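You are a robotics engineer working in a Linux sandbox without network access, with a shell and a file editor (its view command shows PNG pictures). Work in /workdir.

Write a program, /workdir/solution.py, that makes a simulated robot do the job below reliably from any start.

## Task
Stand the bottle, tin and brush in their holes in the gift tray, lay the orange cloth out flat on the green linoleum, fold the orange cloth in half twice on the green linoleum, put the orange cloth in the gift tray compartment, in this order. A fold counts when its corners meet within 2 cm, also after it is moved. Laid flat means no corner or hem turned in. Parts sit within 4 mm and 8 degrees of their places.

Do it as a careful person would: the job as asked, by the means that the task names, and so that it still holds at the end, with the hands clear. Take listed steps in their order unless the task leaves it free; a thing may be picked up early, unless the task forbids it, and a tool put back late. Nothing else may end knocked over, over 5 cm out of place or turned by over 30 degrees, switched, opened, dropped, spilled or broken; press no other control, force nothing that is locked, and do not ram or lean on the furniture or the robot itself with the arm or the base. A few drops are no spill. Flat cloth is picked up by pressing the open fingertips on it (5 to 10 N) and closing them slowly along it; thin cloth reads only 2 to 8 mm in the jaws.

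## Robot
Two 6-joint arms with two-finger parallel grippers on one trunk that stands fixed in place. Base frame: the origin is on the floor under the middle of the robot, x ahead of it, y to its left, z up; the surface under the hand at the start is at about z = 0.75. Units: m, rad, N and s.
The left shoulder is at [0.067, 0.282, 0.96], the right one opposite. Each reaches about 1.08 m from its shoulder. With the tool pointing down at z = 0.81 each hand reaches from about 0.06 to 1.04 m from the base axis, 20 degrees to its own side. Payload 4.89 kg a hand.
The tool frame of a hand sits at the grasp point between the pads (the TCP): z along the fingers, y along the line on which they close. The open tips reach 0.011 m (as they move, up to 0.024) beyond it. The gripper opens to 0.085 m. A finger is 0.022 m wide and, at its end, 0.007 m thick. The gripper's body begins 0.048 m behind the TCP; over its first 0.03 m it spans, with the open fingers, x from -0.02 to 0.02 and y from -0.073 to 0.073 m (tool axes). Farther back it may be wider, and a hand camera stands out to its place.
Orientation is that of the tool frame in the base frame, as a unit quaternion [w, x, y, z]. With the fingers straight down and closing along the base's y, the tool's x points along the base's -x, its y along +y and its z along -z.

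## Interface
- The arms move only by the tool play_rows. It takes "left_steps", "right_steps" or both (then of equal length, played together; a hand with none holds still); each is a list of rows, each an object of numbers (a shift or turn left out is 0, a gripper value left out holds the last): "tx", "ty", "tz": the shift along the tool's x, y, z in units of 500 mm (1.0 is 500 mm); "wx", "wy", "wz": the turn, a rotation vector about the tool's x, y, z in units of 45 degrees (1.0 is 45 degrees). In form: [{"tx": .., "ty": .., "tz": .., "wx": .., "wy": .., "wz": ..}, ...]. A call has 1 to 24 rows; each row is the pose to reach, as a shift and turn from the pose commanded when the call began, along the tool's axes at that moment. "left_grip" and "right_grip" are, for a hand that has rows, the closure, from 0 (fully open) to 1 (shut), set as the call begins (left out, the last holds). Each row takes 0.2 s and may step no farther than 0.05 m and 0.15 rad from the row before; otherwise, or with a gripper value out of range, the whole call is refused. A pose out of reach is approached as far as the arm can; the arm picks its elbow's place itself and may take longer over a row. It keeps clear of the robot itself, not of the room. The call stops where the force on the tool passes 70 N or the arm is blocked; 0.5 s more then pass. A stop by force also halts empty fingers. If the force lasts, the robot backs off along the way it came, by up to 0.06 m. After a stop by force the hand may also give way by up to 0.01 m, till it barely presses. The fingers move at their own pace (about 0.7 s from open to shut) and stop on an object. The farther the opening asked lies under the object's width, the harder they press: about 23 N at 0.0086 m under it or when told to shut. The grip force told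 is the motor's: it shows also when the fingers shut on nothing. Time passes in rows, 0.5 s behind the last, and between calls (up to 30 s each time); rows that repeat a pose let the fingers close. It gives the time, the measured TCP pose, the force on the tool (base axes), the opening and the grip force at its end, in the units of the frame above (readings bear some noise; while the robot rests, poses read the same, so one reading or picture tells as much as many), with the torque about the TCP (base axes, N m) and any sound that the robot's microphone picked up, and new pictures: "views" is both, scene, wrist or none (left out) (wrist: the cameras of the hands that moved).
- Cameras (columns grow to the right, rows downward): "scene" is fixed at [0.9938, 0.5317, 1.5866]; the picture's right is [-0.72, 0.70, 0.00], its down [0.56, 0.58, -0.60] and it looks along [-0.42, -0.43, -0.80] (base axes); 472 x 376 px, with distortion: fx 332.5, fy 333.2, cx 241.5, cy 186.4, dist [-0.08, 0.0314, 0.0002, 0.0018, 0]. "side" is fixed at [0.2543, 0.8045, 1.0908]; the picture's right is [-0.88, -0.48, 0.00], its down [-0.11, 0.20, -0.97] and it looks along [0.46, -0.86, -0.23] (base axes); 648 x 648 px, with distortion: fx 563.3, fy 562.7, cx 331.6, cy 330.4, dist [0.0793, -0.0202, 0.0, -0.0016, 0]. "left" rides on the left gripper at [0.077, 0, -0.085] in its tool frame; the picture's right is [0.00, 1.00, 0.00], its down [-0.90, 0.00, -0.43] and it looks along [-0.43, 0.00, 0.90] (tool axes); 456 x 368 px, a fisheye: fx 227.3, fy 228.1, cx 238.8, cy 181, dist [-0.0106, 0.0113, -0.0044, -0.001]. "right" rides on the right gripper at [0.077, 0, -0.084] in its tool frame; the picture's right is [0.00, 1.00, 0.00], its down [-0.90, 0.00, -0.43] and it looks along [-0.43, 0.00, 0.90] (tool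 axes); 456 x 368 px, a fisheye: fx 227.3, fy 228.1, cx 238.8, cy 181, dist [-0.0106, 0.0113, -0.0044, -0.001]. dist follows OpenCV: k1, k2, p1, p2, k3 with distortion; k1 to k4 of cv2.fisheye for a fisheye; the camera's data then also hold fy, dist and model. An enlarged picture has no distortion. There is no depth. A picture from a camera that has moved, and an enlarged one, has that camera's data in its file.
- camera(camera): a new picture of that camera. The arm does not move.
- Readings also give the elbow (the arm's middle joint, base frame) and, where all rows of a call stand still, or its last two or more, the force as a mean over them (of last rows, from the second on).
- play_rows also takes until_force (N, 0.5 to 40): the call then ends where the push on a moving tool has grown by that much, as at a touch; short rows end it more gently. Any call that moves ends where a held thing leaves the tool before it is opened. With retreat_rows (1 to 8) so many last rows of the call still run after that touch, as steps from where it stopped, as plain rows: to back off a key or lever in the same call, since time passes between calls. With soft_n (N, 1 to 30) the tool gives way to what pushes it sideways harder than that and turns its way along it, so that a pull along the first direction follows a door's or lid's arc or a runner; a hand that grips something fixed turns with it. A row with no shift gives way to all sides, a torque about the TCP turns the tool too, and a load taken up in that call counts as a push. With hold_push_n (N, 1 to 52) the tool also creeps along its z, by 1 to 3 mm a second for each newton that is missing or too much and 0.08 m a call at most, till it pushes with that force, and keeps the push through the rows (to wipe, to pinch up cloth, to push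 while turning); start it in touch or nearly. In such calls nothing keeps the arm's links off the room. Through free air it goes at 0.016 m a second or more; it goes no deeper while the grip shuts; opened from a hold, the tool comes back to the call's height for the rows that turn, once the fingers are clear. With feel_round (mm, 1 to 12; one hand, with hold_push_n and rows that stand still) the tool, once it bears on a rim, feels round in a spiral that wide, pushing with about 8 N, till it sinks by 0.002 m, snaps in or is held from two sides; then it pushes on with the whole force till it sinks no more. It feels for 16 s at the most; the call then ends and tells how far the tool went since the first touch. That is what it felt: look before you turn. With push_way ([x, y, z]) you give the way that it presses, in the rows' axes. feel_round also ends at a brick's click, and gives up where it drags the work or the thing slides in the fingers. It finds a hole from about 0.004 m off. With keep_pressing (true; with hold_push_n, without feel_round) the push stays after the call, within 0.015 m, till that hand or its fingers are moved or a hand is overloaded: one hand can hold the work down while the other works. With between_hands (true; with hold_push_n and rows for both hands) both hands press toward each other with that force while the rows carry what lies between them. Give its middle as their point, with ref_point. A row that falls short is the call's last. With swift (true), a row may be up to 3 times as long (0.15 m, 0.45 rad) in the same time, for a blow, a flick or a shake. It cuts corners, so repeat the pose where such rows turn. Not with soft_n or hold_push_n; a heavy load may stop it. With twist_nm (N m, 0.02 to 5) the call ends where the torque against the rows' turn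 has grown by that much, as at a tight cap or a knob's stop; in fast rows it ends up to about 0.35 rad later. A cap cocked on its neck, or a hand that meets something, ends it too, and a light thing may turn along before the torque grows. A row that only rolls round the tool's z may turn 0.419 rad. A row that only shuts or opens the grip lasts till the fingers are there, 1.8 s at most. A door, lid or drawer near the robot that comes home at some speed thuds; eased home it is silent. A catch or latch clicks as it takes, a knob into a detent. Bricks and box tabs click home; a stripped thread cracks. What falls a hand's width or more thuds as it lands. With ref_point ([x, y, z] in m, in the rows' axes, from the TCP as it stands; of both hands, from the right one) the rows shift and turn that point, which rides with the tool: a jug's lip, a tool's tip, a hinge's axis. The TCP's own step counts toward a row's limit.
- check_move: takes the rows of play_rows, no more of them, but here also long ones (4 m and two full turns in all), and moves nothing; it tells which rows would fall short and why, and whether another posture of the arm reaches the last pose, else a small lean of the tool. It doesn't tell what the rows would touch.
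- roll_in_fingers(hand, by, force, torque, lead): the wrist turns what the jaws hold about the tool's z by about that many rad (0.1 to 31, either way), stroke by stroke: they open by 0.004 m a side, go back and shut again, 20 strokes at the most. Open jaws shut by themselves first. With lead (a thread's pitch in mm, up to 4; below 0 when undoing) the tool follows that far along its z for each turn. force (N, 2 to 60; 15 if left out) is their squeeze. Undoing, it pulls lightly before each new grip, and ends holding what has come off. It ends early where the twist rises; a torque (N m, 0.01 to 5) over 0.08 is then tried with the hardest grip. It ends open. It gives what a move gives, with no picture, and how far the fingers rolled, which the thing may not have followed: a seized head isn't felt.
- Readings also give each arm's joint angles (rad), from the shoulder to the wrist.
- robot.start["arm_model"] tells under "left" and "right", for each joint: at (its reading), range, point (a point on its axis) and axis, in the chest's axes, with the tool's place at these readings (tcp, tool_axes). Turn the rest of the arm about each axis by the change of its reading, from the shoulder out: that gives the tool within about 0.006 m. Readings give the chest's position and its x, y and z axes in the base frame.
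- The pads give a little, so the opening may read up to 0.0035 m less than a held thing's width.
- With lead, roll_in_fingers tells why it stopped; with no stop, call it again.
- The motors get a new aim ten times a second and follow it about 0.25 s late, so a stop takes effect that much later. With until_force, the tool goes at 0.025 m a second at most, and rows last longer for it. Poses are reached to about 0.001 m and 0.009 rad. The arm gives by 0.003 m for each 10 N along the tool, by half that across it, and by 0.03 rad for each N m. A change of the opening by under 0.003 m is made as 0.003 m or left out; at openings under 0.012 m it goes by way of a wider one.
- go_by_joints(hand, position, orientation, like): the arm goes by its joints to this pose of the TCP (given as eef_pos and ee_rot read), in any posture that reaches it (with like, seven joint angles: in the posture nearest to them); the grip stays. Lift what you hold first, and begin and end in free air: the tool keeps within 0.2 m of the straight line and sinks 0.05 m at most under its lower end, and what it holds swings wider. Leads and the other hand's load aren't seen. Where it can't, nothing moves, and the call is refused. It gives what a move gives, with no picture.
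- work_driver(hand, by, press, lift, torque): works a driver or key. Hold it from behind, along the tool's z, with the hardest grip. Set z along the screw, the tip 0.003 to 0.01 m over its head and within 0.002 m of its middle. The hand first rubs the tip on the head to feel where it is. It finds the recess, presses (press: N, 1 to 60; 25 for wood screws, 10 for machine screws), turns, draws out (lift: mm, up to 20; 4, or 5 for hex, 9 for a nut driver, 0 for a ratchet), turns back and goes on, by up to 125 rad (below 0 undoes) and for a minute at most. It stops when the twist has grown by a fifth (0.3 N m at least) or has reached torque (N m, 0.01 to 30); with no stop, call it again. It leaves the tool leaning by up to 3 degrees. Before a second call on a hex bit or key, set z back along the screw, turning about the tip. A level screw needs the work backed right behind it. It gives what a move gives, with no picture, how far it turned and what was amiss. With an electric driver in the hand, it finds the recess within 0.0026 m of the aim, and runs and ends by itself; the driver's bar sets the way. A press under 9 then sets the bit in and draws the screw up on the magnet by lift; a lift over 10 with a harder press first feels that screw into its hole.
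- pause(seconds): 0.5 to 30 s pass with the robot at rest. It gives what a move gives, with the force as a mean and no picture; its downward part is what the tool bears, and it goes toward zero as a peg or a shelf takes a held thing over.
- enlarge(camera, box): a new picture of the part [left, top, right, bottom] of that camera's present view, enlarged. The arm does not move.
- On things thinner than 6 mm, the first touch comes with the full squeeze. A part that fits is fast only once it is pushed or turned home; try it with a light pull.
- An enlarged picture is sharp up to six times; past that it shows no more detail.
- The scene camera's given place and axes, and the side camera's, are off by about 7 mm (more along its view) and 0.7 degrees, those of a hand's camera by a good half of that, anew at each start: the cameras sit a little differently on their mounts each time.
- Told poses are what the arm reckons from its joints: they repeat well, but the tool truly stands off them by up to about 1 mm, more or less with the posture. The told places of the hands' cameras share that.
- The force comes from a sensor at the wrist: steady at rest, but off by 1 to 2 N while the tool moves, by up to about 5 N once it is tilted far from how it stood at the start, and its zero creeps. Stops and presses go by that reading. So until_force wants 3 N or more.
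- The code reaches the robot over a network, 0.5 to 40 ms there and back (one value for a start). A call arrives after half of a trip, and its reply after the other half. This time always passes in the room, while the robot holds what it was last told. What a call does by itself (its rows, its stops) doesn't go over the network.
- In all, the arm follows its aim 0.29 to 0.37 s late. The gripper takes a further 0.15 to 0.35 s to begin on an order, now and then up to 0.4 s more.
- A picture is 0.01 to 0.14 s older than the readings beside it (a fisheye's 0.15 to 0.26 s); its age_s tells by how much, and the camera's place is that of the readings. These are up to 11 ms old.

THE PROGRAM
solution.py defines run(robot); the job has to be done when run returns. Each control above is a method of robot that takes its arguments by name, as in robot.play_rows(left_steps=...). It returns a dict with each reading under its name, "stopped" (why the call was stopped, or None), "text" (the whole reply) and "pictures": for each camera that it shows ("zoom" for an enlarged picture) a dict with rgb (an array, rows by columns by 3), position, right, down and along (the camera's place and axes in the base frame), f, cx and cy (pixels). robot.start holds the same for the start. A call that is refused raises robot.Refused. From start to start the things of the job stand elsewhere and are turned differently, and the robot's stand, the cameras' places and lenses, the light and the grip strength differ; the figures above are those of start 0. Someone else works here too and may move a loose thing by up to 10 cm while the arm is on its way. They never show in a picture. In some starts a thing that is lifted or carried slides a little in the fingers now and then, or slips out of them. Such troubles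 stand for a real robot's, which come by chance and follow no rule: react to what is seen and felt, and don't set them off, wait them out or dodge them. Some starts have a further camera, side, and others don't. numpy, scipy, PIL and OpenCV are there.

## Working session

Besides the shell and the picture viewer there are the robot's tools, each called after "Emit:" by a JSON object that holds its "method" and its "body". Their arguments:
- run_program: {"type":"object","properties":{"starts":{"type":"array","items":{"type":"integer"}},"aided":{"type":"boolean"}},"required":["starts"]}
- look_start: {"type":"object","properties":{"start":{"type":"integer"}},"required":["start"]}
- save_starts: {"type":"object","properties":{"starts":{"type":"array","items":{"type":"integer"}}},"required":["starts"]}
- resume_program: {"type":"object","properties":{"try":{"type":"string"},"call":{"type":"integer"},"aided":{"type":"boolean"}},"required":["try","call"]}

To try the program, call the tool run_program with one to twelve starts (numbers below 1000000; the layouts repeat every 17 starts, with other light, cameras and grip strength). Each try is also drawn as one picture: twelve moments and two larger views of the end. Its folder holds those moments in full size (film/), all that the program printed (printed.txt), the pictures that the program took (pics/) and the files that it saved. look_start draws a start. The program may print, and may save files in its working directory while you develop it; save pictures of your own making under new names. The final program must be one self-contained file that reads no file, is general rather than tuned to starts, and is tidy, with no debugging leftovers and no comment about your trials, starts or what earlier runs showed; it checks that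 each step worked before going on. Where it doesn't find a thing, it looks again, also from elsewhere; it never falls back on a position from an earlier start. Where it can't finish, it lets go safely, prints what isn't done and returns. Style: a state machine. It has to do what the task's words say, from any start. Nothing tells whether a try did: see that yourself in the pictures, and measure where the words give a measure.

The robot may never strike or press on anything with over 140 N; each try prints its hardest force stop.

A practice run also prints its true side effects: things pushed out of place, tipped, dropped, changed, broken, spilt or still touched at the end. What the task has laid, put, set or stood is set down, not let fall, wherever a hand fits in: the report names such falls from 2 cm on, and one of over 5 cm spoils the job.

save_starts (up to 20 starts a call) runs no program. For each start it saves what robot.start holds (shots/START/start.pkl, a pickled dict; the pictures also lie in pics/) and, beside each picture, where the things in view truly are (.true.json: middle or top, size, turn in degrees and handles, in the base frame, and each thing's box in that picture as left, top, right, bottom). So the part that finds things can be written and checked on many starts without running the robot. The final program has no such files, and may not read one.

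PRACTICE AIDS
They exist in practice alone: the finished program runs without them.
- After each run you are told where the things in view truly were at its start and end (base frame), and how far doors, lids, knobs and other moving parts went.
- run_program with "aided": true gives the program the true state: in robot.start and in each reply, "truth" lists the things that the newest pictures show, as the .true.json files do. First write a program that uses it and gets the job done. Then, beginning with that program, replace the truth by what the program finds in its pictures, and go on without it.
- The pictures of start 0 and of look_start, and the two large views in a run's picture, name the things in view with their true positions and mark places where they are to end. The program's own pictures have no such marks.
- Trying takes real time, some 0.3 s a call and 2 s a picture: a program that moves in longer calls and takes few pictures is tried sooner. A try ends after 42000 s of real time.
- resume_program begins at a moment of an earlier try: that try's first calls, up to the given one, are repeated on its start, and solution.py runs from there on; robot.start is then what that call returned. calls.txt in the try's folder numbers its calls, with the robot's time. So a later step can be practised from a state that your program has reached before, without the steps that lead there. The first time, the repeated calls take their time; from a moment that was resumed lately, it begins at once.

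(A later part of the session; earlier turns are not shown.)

```bash
cd /workdir/dev; cat bench.py parts.py
```

```text
# ---------------------------------------------------------------- the work place

class Trouble(Exception):
    """A step did not work out."""


class NotSeen(Trouble):
    """A thing is not in the picture."""


class Bench:
    """What stands where, and how the hands get about without touching it."""

    def __init__(self, robot):
        self.arms = Arms(robot)
        self.eyes = Eyes(self.arms)
        self.lino = self.edge = None
        self.things = {}

    def on_lino(self, x, y):
        return self.lino + (x, y)

    def others(self, *names):
        return {name: pose for name, pose in self.things.items() if name not in names}

    def room(self, hand, pos, rot, opening, things):
        """How well a pose keeps clear of things and within reach, in metres up to 0.02."""
        spare = self.arms.spare_reach(hand, pos, rot)
        return min(0.02, 2 * spare, clearance(self.arms.body(hand, pos, rot, opening), things))

    def overhead(self, hand, xy, height, yaw=0.0, opening=FULL_OPENING):
        """A pose with the hand's camera at this height, as nearly over xy as reach and room allow."""
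        home = unit(self.arms.links[hand]["base"][:2] - xy)
        options = [(0.1 * short + 0.1 * rise + 0.003 * abs(turn), short, rise, turn) for short in np.arange(0, 0.5, 0.02)
                   for rise in (0, 0.06, 0.15) for turn in (0, 0.5, -0.5, 1, -1) if abs(yaw + turn) < 2]
        for _, short, rise, turn in sorted(options):
            rot = tool(yaw + turn)
            pos = at(xy + home * short, height + rise) - rot @ self.eyes.mount[hand]["position"]
            if self.arms.spare_reach(hand, pos, rot) > 0.01 and self.room(hand, pos, rot, opening, self.things) > 0.015:
                return pos, rot
        raise Trouble("there is no room to look from")

    def route(self, hand, pos, rot, opening=None, load=None, ignore=()):
        """Stops that take a hand to a pose as low as keeps clear of things; a load (balls in the tool's axes)
        goes round tall things rather than over them."""
        start, turned = self.arms.pos(hand), self.arms.rot(hand)
        things, opening = self.others(*ignore), max(self.arms.opening(hand), opening or 0)

        def gap(p, r):
            least = clearance(self.arms.body(hand, p, r, opening), things)
            return least if load is None else min(least, clearance(placed(load, p, r), things) + 0.008)

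        def clear(one, other, ends):
            shift, turn = other[0] - one[0], turn_between(one[1], other[1])
            for t in np.linspace(0, 1, int(max(norm(shift) / 0.025, norm(turn) / 0.25)) + 2):
                p, r = one[0] + shift * t, one[1] @ spin(turn * t)
                if gap(p, r) < min(0.018, *(least + 0.2 * norm(p - end) for end, least in ends)):
                    return False
            return True

        low, high = sorted((start[2], pos[2]))
        levels = [low] * (load is None) + [high + rise for rise in (0, 0.015, 0.03, 0.05, 0.08, 0.12, 0.18, 0.26)]
        detours = [(0.5, 0, 0.5)]
        if load is not None:
            detours = [(share, side, part) for side in (0, 0.04, -0.04, 0.08, -0.08, 0.13, -0.13)
                       for share in (0.5, 0.15, 0.85) for part in (0.5, 0, 1)]
        aside, turn = at(across(unit((pos - start)[:2])), 0), turn_between(turned, rot)
        for level in levels:
            first, last = (at(start, max(start[2], level)), turned), (at(pos, max(pos[2], level)), rot)
            ends = [(p, max(gap(p, r), 0.002) - 0.002) for p, r in (first, last)]
            for share, side, part in detours:
                via = (first[0] + (last[0] - first[0]) * share + aside * side, turned @ spin(turn * part))
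                reached = not side or self.arms.spare_reach(hand, *via) > 0.005
                if reached and clear(first, via, ends) and clear(via, last, ends):
                    return [{hand: leg} for leg in (first, via, last, (pos, rot))]
        raise Trouble(f"there is no free way for the {hand} hand")

    def travel(self, opening=None, **goals):
        """Takes empty hands to their poses, at the same time."""
        if not goals:
            return
        routes = [self.route(hand, *goal, opening) for hand, goal in goals.items()]
        stops = [{h: leg for stop in legs for h, leg in stop.items()} for legs in zip(*routes)]
        self.move(*stops, step=0.08, opening=opening, swift=True)

    def move(self, *stops, **options):
        """A move that nothing is meant to stop."""
        reply = self.arms.go(*stops, **options)
        if reply.get("stopped"):
            raise Trouble("a move was stopped: " + str(reply["stopped"]))
        for hand in set(HANDS) & set(stops[-1]):
            if norm(self.arms.pos(hand) - stops[-1][hand][0]) > 0.012:
                raise Trouble(f"the {hand} hand fell short of its place")

    def lift_off(self, hands, height):
        """Raises hands that may still brush against something."""
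        goals = {h: (self.arms.pos(h) + UP * height, None) for h in hands}
        for _ in range(3):
            if not self.arms.go(goals).get("stopped"):
                break

    def parked(self, hand):
        return at(self.on_lino(-0.2, 0.42 if hand == "left" else -0.3), 1.05), tool()

    def find_lino(self):
        pics = []
        for camera in ("scene", *HANDS):
            pic = self.eyes.wide(camera)
            pic["lino"] = self.eyes.tint[camera] = lino_tint(pic, (0.75, 0.0), (0.25, 0.45))
            pics += [pic] * bool(pic["lino"][0] < -0.08)
        pose, score = locate("lino", pics, (0.75, 0.0), (0.25, 0.4), cell=0.005) if pics else (None, 0)
        if score < 0.2:
            raise Trouble("the linoleum is not to be seen")
        self.lino = pose.xy

    def survey(self):
        """Looks the table over at three turns of the hands, puts their cameras right and notes what stands where."""
        centres = dict(left=self.on_lino(-0.02, 0.24), right=self.on_lino(-0.04, -0.34))
        wide, close = {h: [] for h in HANDS}, {h: [] for h in HANDS}
        self.eyes.fix = {h: np.zeros(6) for h in HANDS}
        first = -1 if yaw_of(self.arms.rot("right")) < 0 else 1
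        for yaw, aside, z in ((1.3 * first, 0.06, 1.09), (0, -0.08, 1.14), (-1.3 * first, 0.0, 1.07)):
            self.travel(FULL_OPENING, left=(at(centres["left"] + (0, aside / 2), z - 0.07), tool(yaw)),
                        right=(at(centres["right"] + (0, aside), z), tool(yaw)))
            for hand in HANDS:
                wide[hand].append(self.eyes.wide(hand))
                close[hand].append(self.eyes.close(hand, centres[hand], 0.18))
        for hand in HANDS:
            self.eyes.fix[hand], marks = mount_error(close[hand], centres[hand], 0.2)
            if marks < 25:
                raise Trouble(f"the {hand} camera shows too few marks on the table")
            self.eyes.tint[hand] = np.median([lino_tint(pic, self.lino, 0.17) for pic in wide[hand]], 0)
            wide[hand] = [dict(remounted(pic, self.eyes.fix[hand]), lino=self.eyes.tint[hand]) for pic in wide[hand]]
        self.lino = np.median([fit_edges("lino", pic, Pose(self.lino), (0.04, 0.015, 0.004))[0].xy for pic in wide["left"]], 0)
        for name, pics in (("chair", wide["right"]), ("scrap", wide["right"])):
            pose, score = locate(name, pics, self.on_lino(0.05, -0.55), (0.3, 0.3), cell=0.005)
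            if score > 0.3:
                self.things[name] = pose
        for name in ("tray", *HOLES):
            self.spot(name, wide["right"], self.on_lino(0.05, -0.3), (0.27, 0.4))

    def spot(self, name, pics, centre, half, base=TABLE):
        """Notes a thing's pose if the pictures show it."""
        if name == "tray":
            pose, _ = locate(name, pics, centre, half, cell=0.005)
            pose, score = max((fit_edges(name, pic, Pose(pose.xy, pose.yaw + flip), (0.015, 0.007, 0.003))
                               for pic in pics for flip in (0, np.pi)), key=lambda fit: fit[1])
        else:
            pose, score = locate(name, pics, centre, half, base, 0.001 if np.max(half) < 0.05 else 0.002)
        if score > 0.4:
            self.things[name] = pose
        return score > 0.4

    def seek(self, name):
        """Looks for a thing from one place after another, beginning where it was last seen."""
        places = [self.on_lino(x, y) for x, y in ((-0.08, -0.3), (0.1, -0.2), (-0.08, -0.1), (0.08, -0.45), (-0.1, -0.5))]
        if name in self.things:
            places.insert(0, self.things[name].xy - (0.04, 0))
        for xy in places:
            self.travel(FULL_OPENING, right=self.overhead("right", xy, 1.14))
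            if self.spot(name, [self.eyes.wide("right")], xy, 0.25):
                return
        self.things.pop(name, None)
        raise Trouble(f"the {name} is not to be seen")

    def find_edge(self):
        """Measures where the table ends in front of the linoleum."""
        centre, half = self.on_lino(-LINO - 0.04, 0.04), (0.06, 0.12)
        self.travel(FULL_OPENING, left=self.overhead("left", centre + (0.04, 0), 1.05), right=self.parked("right"))
        pic = self.eyes.close("left", centre, half)
        plan = Plan(pic, centre, half, TABLE, 0.0005)
        image = plan.redraw(tints(pic["rgb"], 0.7)) @ np.array([2, 2, 1], np.float32)
        rise, x = np.abs(np.median(image[6:] - image[:-6], 1)), plan.xy[3:-3, 0, 0]
        rise[x > self.lino[0] - LINO - 0.007] = 0
        if rise.max() < 0.08:
            raise Trouble("the table's edge is not to be seen")
        self.edge = float(x[(rise > 0.6 * rise.max()) & (rise == ndimage.maximum_filter1d(rise, 13))].max())


# ---------------------------------------------------------------- the tray and its parts

# Height, depth of the hole, height of the finger tips in the grasp, and the grasps: (turn against the thing, width).
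PARTS = {
    "bottle": dict(height=0.089, depth=0.022, tips=0.030, grasps=[(0, 0.035)]),
    "tin": dict(height=0.03, depth=0.012, tips=0.016, grasps=[(0, 0.05)]),
    "brush": dict(height=0.04, depth=0.018, tips=0.024, grasps=[(0, 0.028), (np.pi / 2, 0.06)]),
}
TRAY_FLOOR = TABLE + 0.005
HOVER = 0.014

Grasp = namedtuple("Grasp", "name turn width pitch")


class Tray:
    """Stands the parts in the gift tray and slides it about, all with the right hand."""

    def __init__(self, bench):
        self.bench, self.arms, self.eyes, self.things = bench, bench.arms, bench.eyes, bench.things
        self.filled = []
        self.grasp = self.load = None
        self.shifted = np.zeros(2)

    def seat(self, name, tray=None):
        tray = tray or self.things["tray"]
        return Pose(tray.world(HOLES[name][0]), tray.yaw, TRAY_TOP - PARTS[name]["depth"])

    def _note(self, tray):
        self.things.update({name: self.seat(name, tray) for name in self.filled}, tray=tray)

    def sight(self, pic):
        """Takes the tray's pose anew from a picture, if it is still about where it was."""
        skins = [skin(name, self.things[name]) for name in self.filled]
        if self.grasp:
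            skins.append(placed(self.load, self.arms.pos("right"), self.arms.rot("right")))
        pose, score = fit_edges("tray", hidden(pic, skins), self.things["tray"], (0.008, 0.004, 0.002))
        if score > 0.42:
            self._note(pose)
        return score > 0.42

    def find(self):
        if "tray" not in self.things or not self.sight(self.eyes.wide("right")):
            self.bench.seek("tray")
            self._note(self.things["tray"])

    # ---- parts

    def _level(self, name, xy):
        """The level on which a part at this place stands."""
        local = self.things["tray"].local(xy)
        if norm(local - HOLES[name][0]) < 0.005:
            return self.seat(name).base
        if outside(local, COMPARTMENT[1], COMPARTMENT[0]) < 0:
            return TRAY_FLOOR
        return TRAY_TOP if outside(local, TRAY_HALF) < 0 else TABLE

    def _measure(self, name, yaw=0.0):
        """Looks straight down on a part for its exact pose."""
        for _ in range(5):
            if name not in self.things:
                self.bench.seek(name)
            guess, top = self.things[name], PARTS[name]["height"]
            guess.base = self._level(name, guess.xy)
            self.bench.travel(FULL_OPENING, right=self.bench.overhead("right", guess.xy, guess.base + top + 0.18, yaw))
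            pic = self.eyes.close("right", guess.xy, 0.055, guess.base + top)
            if self.bench.spot(name, [pic], guess.xy, 0.025, guess.base):
                self.things[name], score = fit_edges(name, pic, self.things[name], (0.003, 0.0015))
                if score > 0.42 and self._level(name, self.things[name].xy) == guess.base:
                    return
            elif not self.bench.spot(name, [self.eyes.wide("right")], guess.xy, 0.15):
                self.bench.seek(name)
        raise Trouble(f"the {name} does not show clearly")

    @staticmethod
    def _hold(grasp, pose, yaw):
        """The tool's pose in a grasp of the part."""
        rot = tool(yaw, grasp.pitch)
        pad = at(pose.xy, pose.base + PARTS[grasp.name]["tips"] + 0.007 + 0.009 * abs(grasp.pitch))
        return pad - rot[:, 2] * (tip_reach(grasp.width) - 0.007), rot

    def _best_yaw(self, grasp, pose, spare, things):
        yaws = np.arange(-1.8, 1.81, 0.3)
        if grasp.name == "brush":
            yaws = [y for y in wrap(pose.yaw + grasp.turn + np.array([0, np.pi])) if abs(y) < 2.2]

        def worth(yaw):
            pos, rot = self._hold(grasp, pose, yaw)
            reach = self.arms.spare_reach("right", pos + UP * 0.05, rot)
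            return min(self.bench.room("right", pos, rot, grasp.width + spare, things), 2 * reach) - 0.001 * abs(yaw)

        return max((worth(yaw), yaw) for yaw in yaws)

    def _plan(self, name):
        """The roomiest grasp for taking a part and setting it in, and the tool's yaw at the part."""
        pose, plans = self.things[name], []
        around = self.bench.others(name, *["tray"] * (pose.base != TABLE))
        for pitch in (0, 0.15, -0.15, 0.3, 0.45):
            for rank, (turn, width) in enumerate(PARTS[name]["grasps"]):
                grasp = Grasp(name, turn, width, pitch)
                take = self._best_yaw(grasp, pose, 0.024, around)
                give = self._best_yaw(grasp, self.seat(name), 0.012, self.bench.others(name, "tray"))
                plans.append((min(take[0], give[0]) - 0.02 * abs(pitch) - 0.004 * rank, grasp, take[1]))
            if max(plans)[0] > 0.011:
                break
        return max(plans)[1:]

    def take(self, name):
        arms, part = self.arms, PARTS[name]
        if name not in self.things:
            self.bench.seek(name)
        self._measure(name, np.clip(self._plan(name)[1], -1.5, 1.5))
        grasp, yaw = self._plan(name)
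        pose = self.things[name]
        pos, rot = self._hold(grasp, pose, yaw)
        above = pos + UP * (part["height"] - part["tips"] + 0.015)
        self.bench.travel(min(grasp.width + 0.024, FULL_OPENING), right=(above, rot))
        still, score = locate(name, [self.eyes.wide("right")], pose.xy, 0.025, pose.base, 0.001)
        if score < 0.28 or norm(still.xy - pose.xy) > (0.022 if name == "brush" else 0.007):
            raise Trouble(f"the {name} has been moved")
        self.bench.move(dict(right=(pos, rot)), step=0.02, until_force=6)
        arms.grip(["right"], grasp.width - 0.012)
        if abs(arms.opening("right") - grasp.width) > 0.005:
            raise Trouble(f"the {name} is not in the fingers")
        balls = skin(name, pose)
        self.grasp, self.load = grasp, np.c_[(balls[:, :3] - arms.pos("right")) @ arms.rot("right"), balls[:, 3]]

    def _carry(self, pos, rot):
        self.bench.move(*self.bench.route("right", pos, rot, load=self.load, ignore=[self.grasp.name]), step=0.025)

    def set_in(self):
        """Carries the part in the fingers to its hole and lowers it in."""
        grasp, name = self.grasp, self.grasp.name
        for _ in range(3):
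            before = self.things["tray"]
            yaw = self._best_yaw(grasp, self.seat(name), 0.012, self.bench.others(name, "tray"))[1]
            pos, rot = self._hold(grasp, self.seat(name), yaw)
            self._carry(pos + UP * (PARTS[name]["depth"] + HOVER), rot)
            if not self.sight(self.eyes.wide("right")):
                break
            if norm(self.things["tray"].xy - before.xy) < 0.01:
                self.sight(self.eyes.close("right", self.seat(name).xy, 0.09, TRAY_TOP))
                yaw += (self.things["tray"].yaw - before.yaw) * (name == "brush")
                return self._sink(name, *self._hold(grasp, self.seat(name), yaw))
        raise Trouble("the tray is no longer where it was")

    def _sink(self, name, pos, rot):
        arms, depth = self.arms, PARTS[name]["depth"]
        self.bench.move(dict(right=(pos + UP * (depth + HOVER), rot)), step=0.02)
        arms.go(dict(right=(pos - UP * 0.01, rot)), step=0.004, until_force=4)
        touch = arms.pos("right")[2]
        if touch > pos[2] + 0.7 * depth:
            arms.grip(["right"], None, 3, hold_push_n=9, feel_round=5, push_way=[float(v) for v in rot.T @ -UP])
            if arms.pos("right")[2] > max(pos[2] + 0.7 * depth, touch - 0.005):
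                raise Trouble(f"the {name} does not go into its hole")
        self._leave(self.seat(name))

    def _leave(self, pose):
        """Opens the fingers on the part, which now has this pose, and lifts them clear of it."""
        name, width, self.grasp = self.grasp.name, self.grasp.width, None
        self.arms.grip(["right"], width + 0.012)
        self.things[name] = pose
        self.bench.lift_off(["right"], PARTS[name]["height"] - PARTS[name]["tips"] + 0.02)

    def let_go(self):
        """Puts a part that is still in the fingers down in the nearest free place on the table."""
        arms, grasp = self.arms, self.grasp
        if not grasp:
            return
        here = placed(self.load, arms.pos("right"), arms.rot("right"))[:, :2].mean(0)
        if arms.opening("right") < grasp.width - 0.006:
            self.things[grasp.name], self.grasp = Pose(here), None
            return
        yaw, things = yaw_of(arms.rot("right")), self.bench.others(grasp.name)
        self.bench.lift_off(["right"], max(0, self._hold(grasp, Pose(here, 0, TRAY_TOP + HOVER), yaw)[0][2] - arms.pos("right")[2]))
        if self.bench.spot("tray", [self.eyes.wide("right")], things["tray"].xy, 0.14):
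            self._note(self.things["tray"])
            things = self.bench.others(grasp.name)

        def worth(pose):
            room = min(self.bench.room("right", *self._hold(grasp, pose, yaw), grasp.width + 0.024, things),
                       clearance(skin(grasp.name, pose), things) - 0.01, pose.xy[0] - self.bench.lino[0] + LINO - 0.02)
            return room - 0.02 * norm(pose.xy - here)

        pose = max((Pose(here + shift, yaw - grasp.turn) for shift in lattice([(-0.16, 0.16)] * 2, 0.02)), key=worth)
        pos, rot = self._hold(grasp, pose, yaw)
        self._carry(at(pos, arms.pos("right")[2]), rot)
        arms.go(dict(right=(pos - UP * 0.005, rot)), step=0.005, until_force=4)
        self._leave(pose)

    def stands(self, name):
        """Looks whether the part stands in its hole."""
        self._measure(name, np.clip(yaw_of(self.arms.rot("right")), -1.5, 1.5))
        pose = self.things[name]
        self.filled = [other for other in self.filled if other != name] + [name]
        self.find()
        seat = self.seat(name)
        if norm(pose.xy - seat.xy) > 0.004 or name == "brush" and abs(wrap(pose.yaw - seat.yaw, np.pi)) > 0.12:
            self.filled.remove(name)
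            self.things[name] = pose
        return name in self.filled

    # ---- sliding the tray

    def solids(self, tray):
        """The tray at a pose, and the parts that stand in it."""
        return dict({name: self.seat(name, tray) for name in self.filled}, tray=tray)

    def lack_of_reach(self, tray, middles):
        return max(0, 0.012 - min(self.arms.spare_reach("right", at(tray.world(m), 0.85), tool()) for m in middles))

    def free_shift(self, fault):
        """The shortest free slide after which the tray's pose has no fault; failing that, the one with the least."""
        tray, things = self.things["tray"], self.bench.others("tray", *self.filled)
        rim_balls = skin("tray", tray)[::2]
        need = min(0.015, clearance(rim_balls, things) - 0.002)
        best = (fault(tray), np.zeros(2))
        for angle in np.radians(range(0, 360, 10)):
            for length in np.arange(0.01, 0.26, 0.01):
                shift = way(angle) * length
                balls = rim_balls + (*shift, 0, 0)
                if 0.05 * length > best[0] or clearance(balls, things) < need or balls[:, 0].min() < self.bench.lino[0] - LINO:
                    break
                best = min(best, (fault(Pose(tray.xy + shift, tray.yaw)) + 0.05 * length, shift), key=lambda option: option[0])
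        return best[1]

    def slide(self, shift):
        """Takes the tray by a wall of its compartment and slides it over the table."""
        arms, tray, opening = self.arms, self.things["tray"], 0.034
        points, normals = rim(np.add(COMPARTMENT[1], 0.003), COMPARTMENT[0], 0.02)
        options = []
        for point, normal in zip(points, normals):
            if normal[1] >= 0 and abs(across(normal) @ (point - COMPARTMENT[0])) < 0.07:
                for pitch in (0, 0.25, -0.25):
                    rot, xy = tool(wrap(heading(normal @ tray.axes) - np.pi / 2, np.pi), pitch), tray.world(point)
                    pos = at(xy, TABLE + 0.016) - rot[:, 2] * tip_reach(0)
                    room = min(self.bench.room("right", pos + UP * 0.04, rot, opening, {}),
                               self.bench.room("right", pos, rot, opening, self.bench.others("tray")),
                               self.bench.room("right", pos + at(shift, 0), rot, opening, self.bench.others("tray", *self.filled)))
                    lever = abs(across(unit(shift)) @ (xy - tray.xy))
                    options.append((room - 0.1 * lever - 0.01 * abs(pitch), len(options), point, rot))
        point, rot = max(options)[2:]
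        wall = lambda z: (at(self.things["tray"].world(point), z) - rot[:, 2] * tip_reach(0), rot)
        self.bench.travel(FULL_OPENING, right=self.bench.overhead("right", tray.xy, 1.05, np.clip(yaw_of(rot), -1.5, 1.5)),
                          left=self.bench.parked("left"))
        self.find()
        self.bench.travel(opening, right=wall(TRAY_TOP + 0.05))
        if not self.sight(self.eyes.wide("right")) or norm(self.things["tray"].xy - tray.xy) > 0.012:
            raise Trouble("the tray is no longer where it was")
        tray = self.things["tray"]
        self.bench.move(dict(right=wall(TRAY_TOP + 0.008)))
        self.bench.move(dict(right=wall(TABLE + 0.016)), step=0.01, until_force=8)
        arms.grip(["right"], 0)
        if not 0.002 < arms.opening("right") < 0.011:
            raise Trouble("the tray's wall is not in the fingers")
        start = arms.pos("right")
        arms.go(dict(right=(start + at(shift, 0), None)), step=0.014)
        went = (arms.pos("right") - start)[:2]
        self._note(Pose(tray.xy + went, tray.yaw))
        self.shifted += went
        arms.grip(["right"], 0.026)
        self.bench.lift_off(["right"], 0.08)
        self.find()
        self.shifted += self.things["tray"].xy - tray.xy - went
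```

```bash
cd /workdir/dev; cat clothvis.py cloth.py lay.py
```

```text
# ---------------------------------------------------------------- seeing the cloth

Hold = namedtuple("Hold", "xy inward flaw")


def fit_line(points):
    middle = points.mean(0)
    direction = np.linalg.svd(points - middle, full_matrices=False)[2][0]
    return middle, direction * np.sign(direction @ (points[-1] - points[0]))


def cloth_mask(plan, pic, lino):
    """The largest orange patch of a plan."""
    red, yellow, bright = np.moveaxis(plan.redraw(tints(pic["rgb"])) - pic["lino"], -1, 0)
    warmth, on_lino = red + yellow, outside(plan.xy, (LINO, LINO), lino) < -0.004
    green = ndimage.maximum_filter(warmth < 0.25, int(0.008 / plan.cell) + 1) & on_lino
    warm = (warmth > np.where(green, 0.62, 0.88)) & (yellow > 0.15) & plan.seen
    labels, count = ndimage.label(ndimage.binary_opening(warm))
    orange = ndimage.sum((red > 0.62) & (yellow > 0.45) & (bright > -0.35), labels, np.arange(count + 1))
    orange[0] = 0
    disc = cv2.getStructuringElement(cv2.MORPH_ELLIPSE, (2 * int(0.006 / plan.cell) + 1,) * 2)
    mask = cv2.morphologyEx((labels == np.argmax(orange)).astype(np.uint8), cv2.MORPH_CLOSE, disc)
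    return ndimage.binary_fill_holes(mask) & (orange.max() * plan.cell ** 2 > 0.002)


class Corner:
    """A place where the cloth's outline turns sharply; its hems are the two ways along the outline."""

    def __init__(self, sheet, index):
        self.index, runs = index, [sheet.straight_run(index, sense) for sense in (1, -1)]
        (a, u), (b, v) = [fit_line(sheet.stretch(index, sense * 3, sense * min(run, 34))) for sense, run in zip((1, -1), runs)]
        tip = a + u * np.linalg.lstsq(np.c_[u, -v], b - a, rcond=None)[0][0]
        self.blunt = float(np.linalg.norm(sheet.line - tip, axis=1).min())
        self.xy = tip if self.blunt < 0.004 else sheet.line[index]
        self.hems, self.inward, self.run = (u, v), unit(u + v), min(runs) / 1000
        self.angle = float(np.arccos(np.clip(u @ v, -1, 1)))
        patch = self.xy + lattice([(0.003, 0.03)] * 2, 0.002) @ np.array([u, v])
        self.shading = float(np.std(sheet.plan.sample(sheet.bright, patch)))
        self.flaw = (abs(self.angle - np.pi / 2) / 0.25 + max(0, self.blunt - 0.002) / 0.0015
                     + self.shading / 0.08 + max(0, 0.05 - self.run) / 0.02)


class Sheet:
    """The cloth as a picture shows it: its outline in steps of a millimetre, with the cloth on its left, and the
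    quadrangle nearest to that, with its sides, what is cut off its corners and how far the outline bulges from it."""

    def __init__(self, pic, centre, half, lino, z=TABLE + 0.002):
        self.plan = plan = Plan(pic, centre, half, z)
        self.mask = cloth_mask(plan, pic, lino)
        self.area = float(self.mask.sum()) * plan.cell ** 2
        if not self.area:
            raise NotSeen("the cloth is not in the picture")
        self.bright = plan.redraw(tints(pic["rgb"], 1.5)[..., 2])
        border = max(cv2.findContours(self.mask.astype(np.uint8), cv2.RETR_EXTERNAL, cv2.CHAIN_APPROX_NONE)[0], key=len)
        line = ndimage.gaussian_filter1d(plan.place(border[:, 0]), 1.0, axis=0, mode="wrap")
        if np.sum(line[:, 0] * np.roll(line[:, 1], -1) - line[:, 1] * np.roll(line[:, 0], -1)) < 0:
            line = line[::-1]
        line = np.vstack([line, line[:1]])
        run = np.r_[0, np.cumsum(np.linalg.norm(np.diff(line, axis=0), axis=1))]
        self.line = np.stack([np.interp(np.arange(0, run[-1], 0.001), run, line[:, k]) for k in (0, 1)], -1)
        self.middle = plan.xy[self.mask].mean(0)
        self.hidden = plan.sample(ndimage.minimum_filter(plan.seen, 9, mode="constant"), self.line) < 0.5
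        ahead, behind = np.roll(self.line, -12, 0) - self.line, self.line - np.roll(self.line, 12, 0)
        turn = np.arctan2(behind[:, 0] * ahead[:, 1] - behind[:, 1] * ahead[:, 0], np.sum(ahead * behind, 1))
        sharp = (turn > 0.6) & (turn == ndimage.maximum_filter1d(turn, 21, mode="wrap")) & ~self.hidden
        self.corners = [Corner(self, int(i)) for i in np.flatnonzero(sharp)]
        self.quad = self._quad()
        sides = np.roll(self.quad, -1, 0) - self.quad
        self.sides = np.linalg.norm(sides, axis=1)
        self.cuts = np.array([np.linalg.norm(self.line - xy, axis=1).min() for xy in self.quad])
        self.bulge = np.abs(np.min([(self.line - xy) @ across(unit(side)) for xy, side in zip(self.quad, sides)], 0)).max()

    def stretch(self, index, first, last):
        """A piece of the outline, counted from index."""
        return self.line[(index + np.arange(first, last, np.sign(last - first))) % len(self.line)]

    def straight_run(self, index, sense):
        """For how many millimetres from index on the outline stays near a straight chord."""
        best = 8
        for count in range(12, min(300, len(self.line) // 2), 4):
            part = self.stretch(index, 3 * sense, count * sense)
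            if np.abs((part - part[0]) @ across(unit(part[-1] - part[0]))).max() > 0.002 + count * 2.7e-5:
                break
            best = count
        return best

    def _quad(self):
        """Where the sides of a four-sided outline would meet, against the clock from the near right corner."""
        box = cv2.boxPoints(cv2.minAreaRect(self.line.astype(np.float32) * 1000)) / 1000
        box = box[np.argsort([heading(p - box.mean(0)) for p in box])]
        corners = []
        for k, point in enumerate(box):
            ways, offsets = [unit(box[(k + sense) % 4] - point) for sense in (1, -1)], []
            for u, v in (ways, ways[::-1]):
                along, deep = (self.line - point) @ u, (self.line - point) @ v
                near = deep[(0.018 < along) & (along < 0.07) & (deep < 0.04)]
                offsets.append(v * (np.median(near) if len(near) else 0.04))
            corners.append(point + sum(offsets))
        return np.array(corners)

    def is_open(self):
        """Whether the cloth lies as a square, though a corner or hem may be turned in."""
        return self.area > 0.84 * CLOTH ** 2 and self.sides.min() > CLOTH - 0.04 and self.sides.max() < CLOTH + 0.012

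    def is_flat(self):
        return (self.is_open() and self.area > 0.94 * CLOTH ** 2 and self.sides.min() > CLOTH - 0.014
                and self.cuts.max() < 0.007 and self.bulge < 0.009 and not self.hidden.any())

    def is_folded(self, length, width):
        """Whether the outline is that of a rectangle whose layers cover one another."""
        sides = np.sort(self.sides)
        fits = lambda two, size: size - 0.018 < two[0] and two[1] < size + 0.009
        return fits(sides[:2], width) and fits(sides[2:], length) and self.area > 0.86 * length * width

    def holds(self):
        """Places at which to take hold: the corners and, as a last choice, other outermost points of the outline."""
        holds = [Hold(c.xy, c.inward, min(c.flaw, 5)) for c in self.corners]
        hull = cv2.convexHull(self.line.astype(np.float32) * 1000)
        for index in range(0, len(self.line), 25):
            xy, along = fit_line(self.stretch(index, -14, 15))
            outermost = cv2.pointPolygonTest(hull, tuple(xy * 1000), True) < 6
            if outermost and not self.hidden[index] and all(norm(xy - hold.xy) > 0.02 for hold in holds):
                holds.append(Hold(self.line[index], across(along), 7))
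        return holds

    def hems(self):
        """Hems that lie out between two clean corners, the best first; of each the corner to the left comes first."""
        hems = []
        for left in self.corners:
            for right in self.corners:
                span = left.xy - right.xy
                facing = min(max(u @ unit(span) for u in right.hems), max(-u @ unit(span) for u in left.hems))
                doubt = max(left.flaw, right.flaw) + (CLOTH - norm(span)) / 0.02
                if CLOTH - 0.05 < norm(span) < CLOTH + 0.015 and span[1] > 0 and facing > 0.9 and doubt < 4:
                    hems.append((doubt - 5 * (left.xy + right.xy)[0], len(hems), left, right))
        return [hem[2:] for hem in sorted(hems)]


# ---------------------------------------------------------------- handling the cloth

CLOTH_PLACE = (-0.033, 0.038)
TIPS = tip_reach(0)


def by_tips(tips, rot):
    """The tool's pose with its shut finger tips at this point."""
    return tips - rot[:, 2] * TIPS, rot


class Cloth:
    """Finds the cloth, slides it, takes hold of it and lets it go."""

    def __init__(self, bench):
        self.bench, self.arms, self.eyes = bench, bench.arms, bench.eyes
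        self.seen_at = None
        self.holding = []

    @property
    def place(self):
        return self.bench.on_lino(*CLOTH_PLACE)

    def idle(self, *busy):
        return {h: self.bench.parked(h) for h in HANDS if h not in busy and h not in self.holding}

    def view(self, hand, xy, half, z=TABLE + 0.002):
        """Looks down on a patch with one hand, with the other out of the way."""
        pos, home = at(xy, TABLE + 1.55 * half), unit(self.arms.links[hand]["base"][:2] - xy)
        while self.arms.spare_reach(hand, pos, tool()) < 0.012:
            pos[:2] += 0.01 * home
        while self.bench.room(hand, pos, tool(), FULL_OPENING, self.bench.things) < 0.015 and pos[2] < 1.15:
            pos[2] += 0.02
        self.bench.travel(FULL_OPENING, **{hand: (pos, tool())}, **self.idle(hand))
        sheet = Sheet(self.eyes.close(hand, xy, half, z), xy, half, self.bench.lino, z)
        self.seen_at = sheet.middle
        return sheet

    def look(self):
        """Finds the cloth, wherever it lies, and gives a view of the whole of it."""
        places = [self.bench.on_lino(x, y) for x, y in ((0, 0.28), (0, 0), (0.05, -0.25), (0.15, 0.2))]
        for xy in [self.seen_at] * (self.seen_at is not None) + places:
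            for half in (0.19, 0.19, 0.24):
                try:
                    sheet = self.view("left" if xy[1] > self.bench.lino[1] - 0.12 else "right", xy, half)
                except NotSeen:
                    break
                if not sheet.hidden.any() or half > 0.2:
                    return sheet
                xy = sheet.middle
        raise Trouble("the cloth is not to be seen")

    def press(self, hands, force):
        """Lets hands that hover just over the cloth sink until they bear on it."""
        free = {h: self.arms.force(h)[2] for h in hands}
        for _ in range(4):
            self.arms.grip(hands, None, 3, hold_push_n=force)
            if all(self.arms.force(h)[2] - free[h] > 0.55 * force for h in hands):
                break

    def glide(self, start, end, turn=0.0, opening=0.06):
        """Presses on the cloth at start and slides it as a whole, turning it."""
        arms, z = self.arms, TABLE + tip_reach(opening)
        hand = max(HANDS, key=lambda h: min(arms.spare_reach(h, at(xy, z + 0.05), tool()) for xy in (start, end)))
        self.bench.travel(opening, **{hand: (at(start, z + 0.075), tool(-turn / 2))}, **self.idle(hand))
        self.bench.move({hand: (at(start, z + 0.025), None)}, {hand: (at(start, z + 0.007), None), "step": 0.009})
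        self.press([hand], 6)
        arms.go({hand: (at(end, arms.pos(hand)[2]), tool(turn / 2))}, step=0.014, rest=1, hold_push_n=6)
        self.seen_at = self.seen_at + arms.pos(hand)[:2] - start
        self.bench.lift_off([hand], 0.07)

    def _stance(self, hand, xy, inward, opening, liked):
        """The pose with both finger tips on the table round xy, closing along inward."""
        options = []
        for yaw in wrap(heading(inward) + np.array([-0.5, 0.5]) * np.pi):
            for pitch in (0, 0.1, -0.1, 0.2, -0.2, 0.35, -0.35):
                rot = tool(yaw, pitch)
                pos = at(xy, TABLE + 0.001 + 0.011 * abs(pitch)) - rot[:, 2] * tip_reach(opening)
                room = min(self.bench.room(hand, pos, rot, opening, self.bench.things),
                           2 * self.arms.spare_reach(hand, pos + UP * 0.04, rot), 0.008)
                options.append((room - 0.01 * abs(pitch) - 0.0002 * abs(yaw - liked) - (abs(yaw) > 2.3), len(options), pos, rot))
        if max(options)[0] < -0.002:
            raise Trouble("there is no room to pinch the cloth")
        return max(options)[2:]

    def nip(self, holds, depth, margin, liked=0.0):
        """At each hand's hold one finger presses the cloth down at this depth, while the other, from a margin
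        outside, sweeps the edge up against it."""
        arms, hands, opening = self.arms, list(holds), depth + margin
        poses = {h: self._stance(h, hold.xy + hold.inward * (depth - opening / 2), hold.inward, opening, liked)
                 for h, hold in holds.items()}
        raised = lambda by, **step: dict({h: (pos + UP * by, rot) for h, (pos, rot) in poses.items()}, **step)
        self.bench.travel(opening, **raised(0.07), **self.idle(*hands))
        self.bench.move(raised(0.02), raised(0.004, step=0.008))
        arms.grip(hands, None, 2, hold_push_n=7)
        for rest in np.linspace(opening, 0, int(opening / 0.02) + 2)[1:]:
            stop = {h: (arms.pos(h) + at(holds[h].inward, 0) * (opening - rest) / 2, None) for h in hands}
            arms.go(stop, rest=1, opening=rest, hold_push_n=7)
            opening = rest
        self.holding = self.holding + hands
        self.bench.lift_off(hands, 0.008)

    def empty_hands(self):
        return [h for h in self.holding if self.arms.opening(h) < 0.0006]

    def check_hold(self):
        if self.empty_hands():
            raise Trouble("the cloth is not in the fingers")

    def carry(self, *stops, step=0.035, **options):
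        """Takes the finger tips through the stops."""
        self.bench.move(*[{h: by_tips(*leg) for h, leg in stop.items()} for stop in stops], step=step, **options)
        self.check_hold()

    def release(self, ways_out, rise=0.004):
        """Opens the fingers a little and draws them out sideways, so that what they held falls that way."""
        hands = list(ways_out)
        self.arms.grip(hands, 0.015)
        self.holding = []
        self.arms.go({h: (self.arms.pos(h) + at(out, rise), None) for h, out in ways_out.items()}, step=0.013)
        self.bench.lift_off(hands, 0.08)

    def let_go(self):
        """Lays down on the linoleum whatever of the cloth a hand still holds."""
        arms, held = self.arms, [h for h in self.holding if h not in self.empty_hands()]
        for hand in self.empty_hands():
            arms.go({hand: (at(arms.pos(hand), max(arms.pos(hand)[2], TABLE + 0.14)), None)}, opening=0.03)
        self.holding = held
        if not held:
            return
        tips = np.mean([arms.tips(h) for h in held], 0)
        if tips[2] > TABLE + 0.04 or tips[0] < self.bench.lino[0] - LINO:
            self.bench.travel(**self.idle())
            trail = -AHEAD if len(held) > 1 else unit((-0.3, SIDE[held[0]]))
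            length = min(tips[2] - TABLE, 0.3)
            path = [at(self.place - trail * 0.2 * length, max(tips[2], TABLE + 0.07)), at(self.place + trail * 0.45 * length, TABLE + 0.025)]
            rots = {h: leaned(tool(np.clip(yaw_of(arms.rot(h)), -1.5, 1.5)), (0, -SIDE[h]), 0.4) for h in held}
            spots = {h: at(arms.tips(h) - tips, 0) for h in held}
            arms.go({h: (arms.pos(h) + UP * (path[0][2] - tips[2]), None) for h in held},
                    *[{h: by_tips(point + spots[h], rots[h]) for h in held} for point in path], step=0.035)
            self.seen_at = self.place
        self.holding = []
        arms.grip(held, 0.04)
        self.bench.lift_off(held, 0.1)


# ---------------------------------------------------------------- laying the cloth out

class Spreader:
    """Opens the cloth by hanging it from two places on its edge, and smooths it once it lies as a square."""
    HEAP = 0

    def __init__(self, cloth):
        self.cloth, self.bench, self.arms = cloth, cloth.bench, cloth.arms
        self.spent = []
        self.smoothed = False
        self.areas = []

    def lies_flat(self, sheet):
        return sheet.is_flat() and self._on_lino(sheet)

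    def _on_lino(self, sheet):
        return outside(sheet.quad, (LINO, LINO), self.bench.lino).max() < -0.002

    def improve(self, sheet):
        """Makes one move that brings the cloth nearer to lying flat on the linoleum."""
        cloth, off = self.cloth, self.cloth.place - sheet.middle
        if sheet.is_flat() or sheet.is_open() and norm(off) > 0.05:
            cloth.glide(sheet.middle, cloth.place, wrap(-heading(sheet.quad[1] - sheet.quad[0]), np.pi / 2))
        elif norm(off - (0, 0.02)) > 0.09:
            ahead = (sheet.line - sheet.middle) @ unit(off)
            lead = ahead[np.abs((sheet.line - sheet.middle) @ across(unit(off))) < 0.01].max(initial=0)
            start = sheet.middle + unit(off) * max(0, lead - 0.03) * (1 - self.HEAP)
            cloth.glide(start, start + off - (0, 0.03), opening=0.03)
            self.spent = []
        elif not sheet.is_open():
            self._open(sheet)
        elif not self.smoothed and sheet.area > 0.9 * CLOTH ** 2:
            self.smoothed = True
            self._smooth(sheet.quad)
        else:
            self._lay_by_hem(*[sheet.quad[k] + unit(sheet.quad[3 - k] - sheet.quad[k]) * 1.4 * max(0, sheet.cuts[k] - 0.008)
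                               for k in (2, 1)])

    def _open(self, sheet):
        """Takes a crumpled cloth by the two likeliest ends of a hem."""
        self.areas.append(sheet.area)
        fresh = lambda hold: all(norm(hold.xy - xy) > 0.035 for xy in self.spent)
        hems = [hem for hem in sheet.hems() if any(map(fresh, hem))]
        pair = hems[0] if hems else self._rough_pair(sheet)
        stalled = len(self.areas) > 3 and max(self.areas[-3:]) < max(self.areas[:-3]) + 0.03 * CLOTH ** 2
        if stalled or not pair:
            self.areas = []
            return self._draw_out(min(sheet.holds(), key=lambda hold: hold.flaw + 3 * (not fresh(hold))))
        left, right = pair
        skew = wrap(heading(left.xy - right.xy) - np.pi / 2)
        if abs(skew) > 0.9:
            beyond = (left.xy + right.xy) / 2 - sheet.middle
            self.areas.pop()
            self.spent = []
            self.cloth.glide(sheet.middle, self.cloth.place, -skew if beyond @ way(skew) > 0 else wrap(np.pi - skew))
        elif hems:
            self._lay_by_hem(left.xy, right.xy, (left, right))
        else:
            self._lay_roughly(left, right)

    def _rough_pair(self, sheet):
        """Two holds across the far side of a heap, with room for both hands."""
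        holds, pairs = sheet.holds(), []
        doubt = lambda hold: 0.5 * hold.flaw - 20 * hold.xy[0] + 1.5 * sum(norm(hold.xy - xy) < 0.03 for xy in self.spent)
        for left in holds:
            for right in holds:
                span = left.xy - right.xy
                skew = abs(wrap(heading(span) - np.pi / 2))
                if 0.15 < norm(span) < CLOTH + 0.015 and skew < 0.9:
                    pairs.append((doubt(left) + doubt(right) + 3 * skew, len(pairs), left, right))
        return min(pairs)[2:] if pairs else None

    def _nip(self, holds, depth, margin, liked=0.0):
        """Nips the cloth, deeper where that came to nothing before."""
        misses = max(sum(norm(hold.xy - xy) < 0.03 for xy in self.spent) for hold in holds.values())
        self.cloth.nip(holds, depth + 0.006 * min(misses, 2), margin, liked)
        self.spent += [holds[h].xy for h in self.cloth.empty_hands() if h in holds]
        self.cloth.check_hold()

    def _draw_out(self, hold):
        """Hangs the cloth from one place and lays it down at full length."""
        hand = max(HANDS, key=lambda h: self.arms.spare_reach(h, at(hold.xy, TABLE + 0.05), tool()) + 0.05 * SIDE[h])
        self._nip({hand: hold}, 0.036, 0.014)
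        tips, top = self.arms.tips(hand), at(self.cloth.place - (0.02, 0.05 * SIDE[hand]), TABLE + 0.38)
        self.cloth.carry({hand: (tips + (top - tips) * (0.2, 0.2, 0.5), self.arms.rot(hand))},
                         {hand: (top, leaned(tool(), (0.6, -SIDE[hand]), 0.6))}, step=0.045, rest=2)
        self.cloth.let_go()
        self.spent = [self.arms.tips(hand)[:2]]

    def _lay_roughly(self, left, right):
        """Takes two holds one after the other, the first hand leaning out of the second one's way."""
        self._nip(dict(left=left), 0.036, 0.014)
        self.cloth.carry(dict(left=(self.arms.tips("left") + UP * 0.006, leaned(self.arms.rot("left"), right.xy - left.xy, 0.7))))
        self._nip(dict(right=right), 0.036, 0.016)
        self._drape({h: leaned(tool(), (0, -SIDE[h]), 0.5) for h in HANDS}, None, 0.12)

    def _lay_by_hem(self, left, right, corners=None):
        """Takes the hem between two corners by its ends, square to it."""
        holds = {}
        for hand, xy, other, corner in zip(HANDS, (left, right), (right, left), corners or (None, None)):
            along = max(corner.hems, key=lambda u: u @ (other - xy)) if corner else unit(other - xy)
            inward = across(along) * np.sign(across(along) @ (corner.inward if corner else self.cloth.seen_at - xy))
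            holds[hand] = Hold(xy + along * 0.013, inward, 0)
        self._nip(holds, 0.025, 0.009, -np.pi / 2)
        turn = wrap(np.pi / 2 - heading(left - right))
        rots = {h: tool(np.pi / 2 * np.sign(yaw_of(self.arms.rot(h)) + turn)) for h in HANDS}
        self._drape(rots, None, 0.05)

    def _drape(self, rots, span, slack):
        """Hangs the cloth from both hands, draws its top taut and lays it down toward the robot."""
        arms, cloth, length = self.arms, self.cloth, CLOTH - 0.025
        rots = {h: leaned(rot, AHEAD, 0.75) for h, rot in rots.items()}
        abreast = lambda x, z, span, y=cloth.place[1]: {h: (np.array([x, y + SIDE[h] * span / 2, z]), rots[h]) for h in HANDS}
        far, near, top = cloth.place[0] + CLOTH / 2 + 0.035, cloth.place[0] - CLOTH / 2 + 0.025, TABLE + length + 0.025
        span = norm((arms.tips("left") - arms.tips("right"))[:2]) - 0.01
        while min(arms.spare_reach(h, *by_tips(*leg)) for width in (span, CLOTH) for h, leg in abreast(far, top, width).items()) < 0.006:
            far -= 0.005
        hang = abreast(far, top, span)
        cloth.carry({h: (arms.tips(h) + (hang[h][0] - arms.tips(h)) * (0.1, 0.1, 0.3), arms.rot(h)) for h in HANDS}, hang, rest=2)
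        arms.go(dict(left=(arms.pos("left") + (0, slack, 0), None)), step=0.0035, until_force=3)
        cloth.check_hold()
        span, far = norm(arms.tips("left") - arms.tips("right")) - 0.005, far - 0.01
        cloth.carry(*[abreast(far + (near - far) * t - 0.025 * np.sin(np.pi * t), TABLE + length + (0.015 - length) * t, span)
                      for t in np.linspace(0, 1, 14)], step=0.045)
        self.spent = [arms.tips(h)[:2] + (-0.02, 0.015 * SIDE[h]) for h in HANDS]
        cloth.release(dict.fromkeys(HANDS, -0.037 * AHEAD))
        cloth.seen_at, self.smoothed = cloth.place, False

    def _smooth(self, quad):
        """Strokes the corners outward, two opposite ones at a time, and stretches the cloth between them."""
        for ends in ((3, 1), (2, 0)):
            def tips(depth, z, **step):
                for hand, k in zip(HANDS, ends):
                    inward = unit(quad.mean(0) - quad[k])
                    step[hand] = (at(quad[k] + inward * depth, z + TIPS), tool(wrap(heading(inward) - np.pi / 2, np.pi)))
                return step

            self.bench.travel(0, **tips(0.055, TABLE + 0.06))
            self.bench.move(tips(0.055, TABLE + 0.02), tips(0.055, TABLE + 0.004, step=0.008), tips(0.014, TABLE + 0.004, step=0.011), rest=1)
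            self.cloth.press(HANDS, 5)
            self.arms.go(tips(0.005, self.arms.tips("left")[2]), step=0.003, rest=1, hold_push_n=5)
            self.bench.lift_off(HANDS, 0.06)
```

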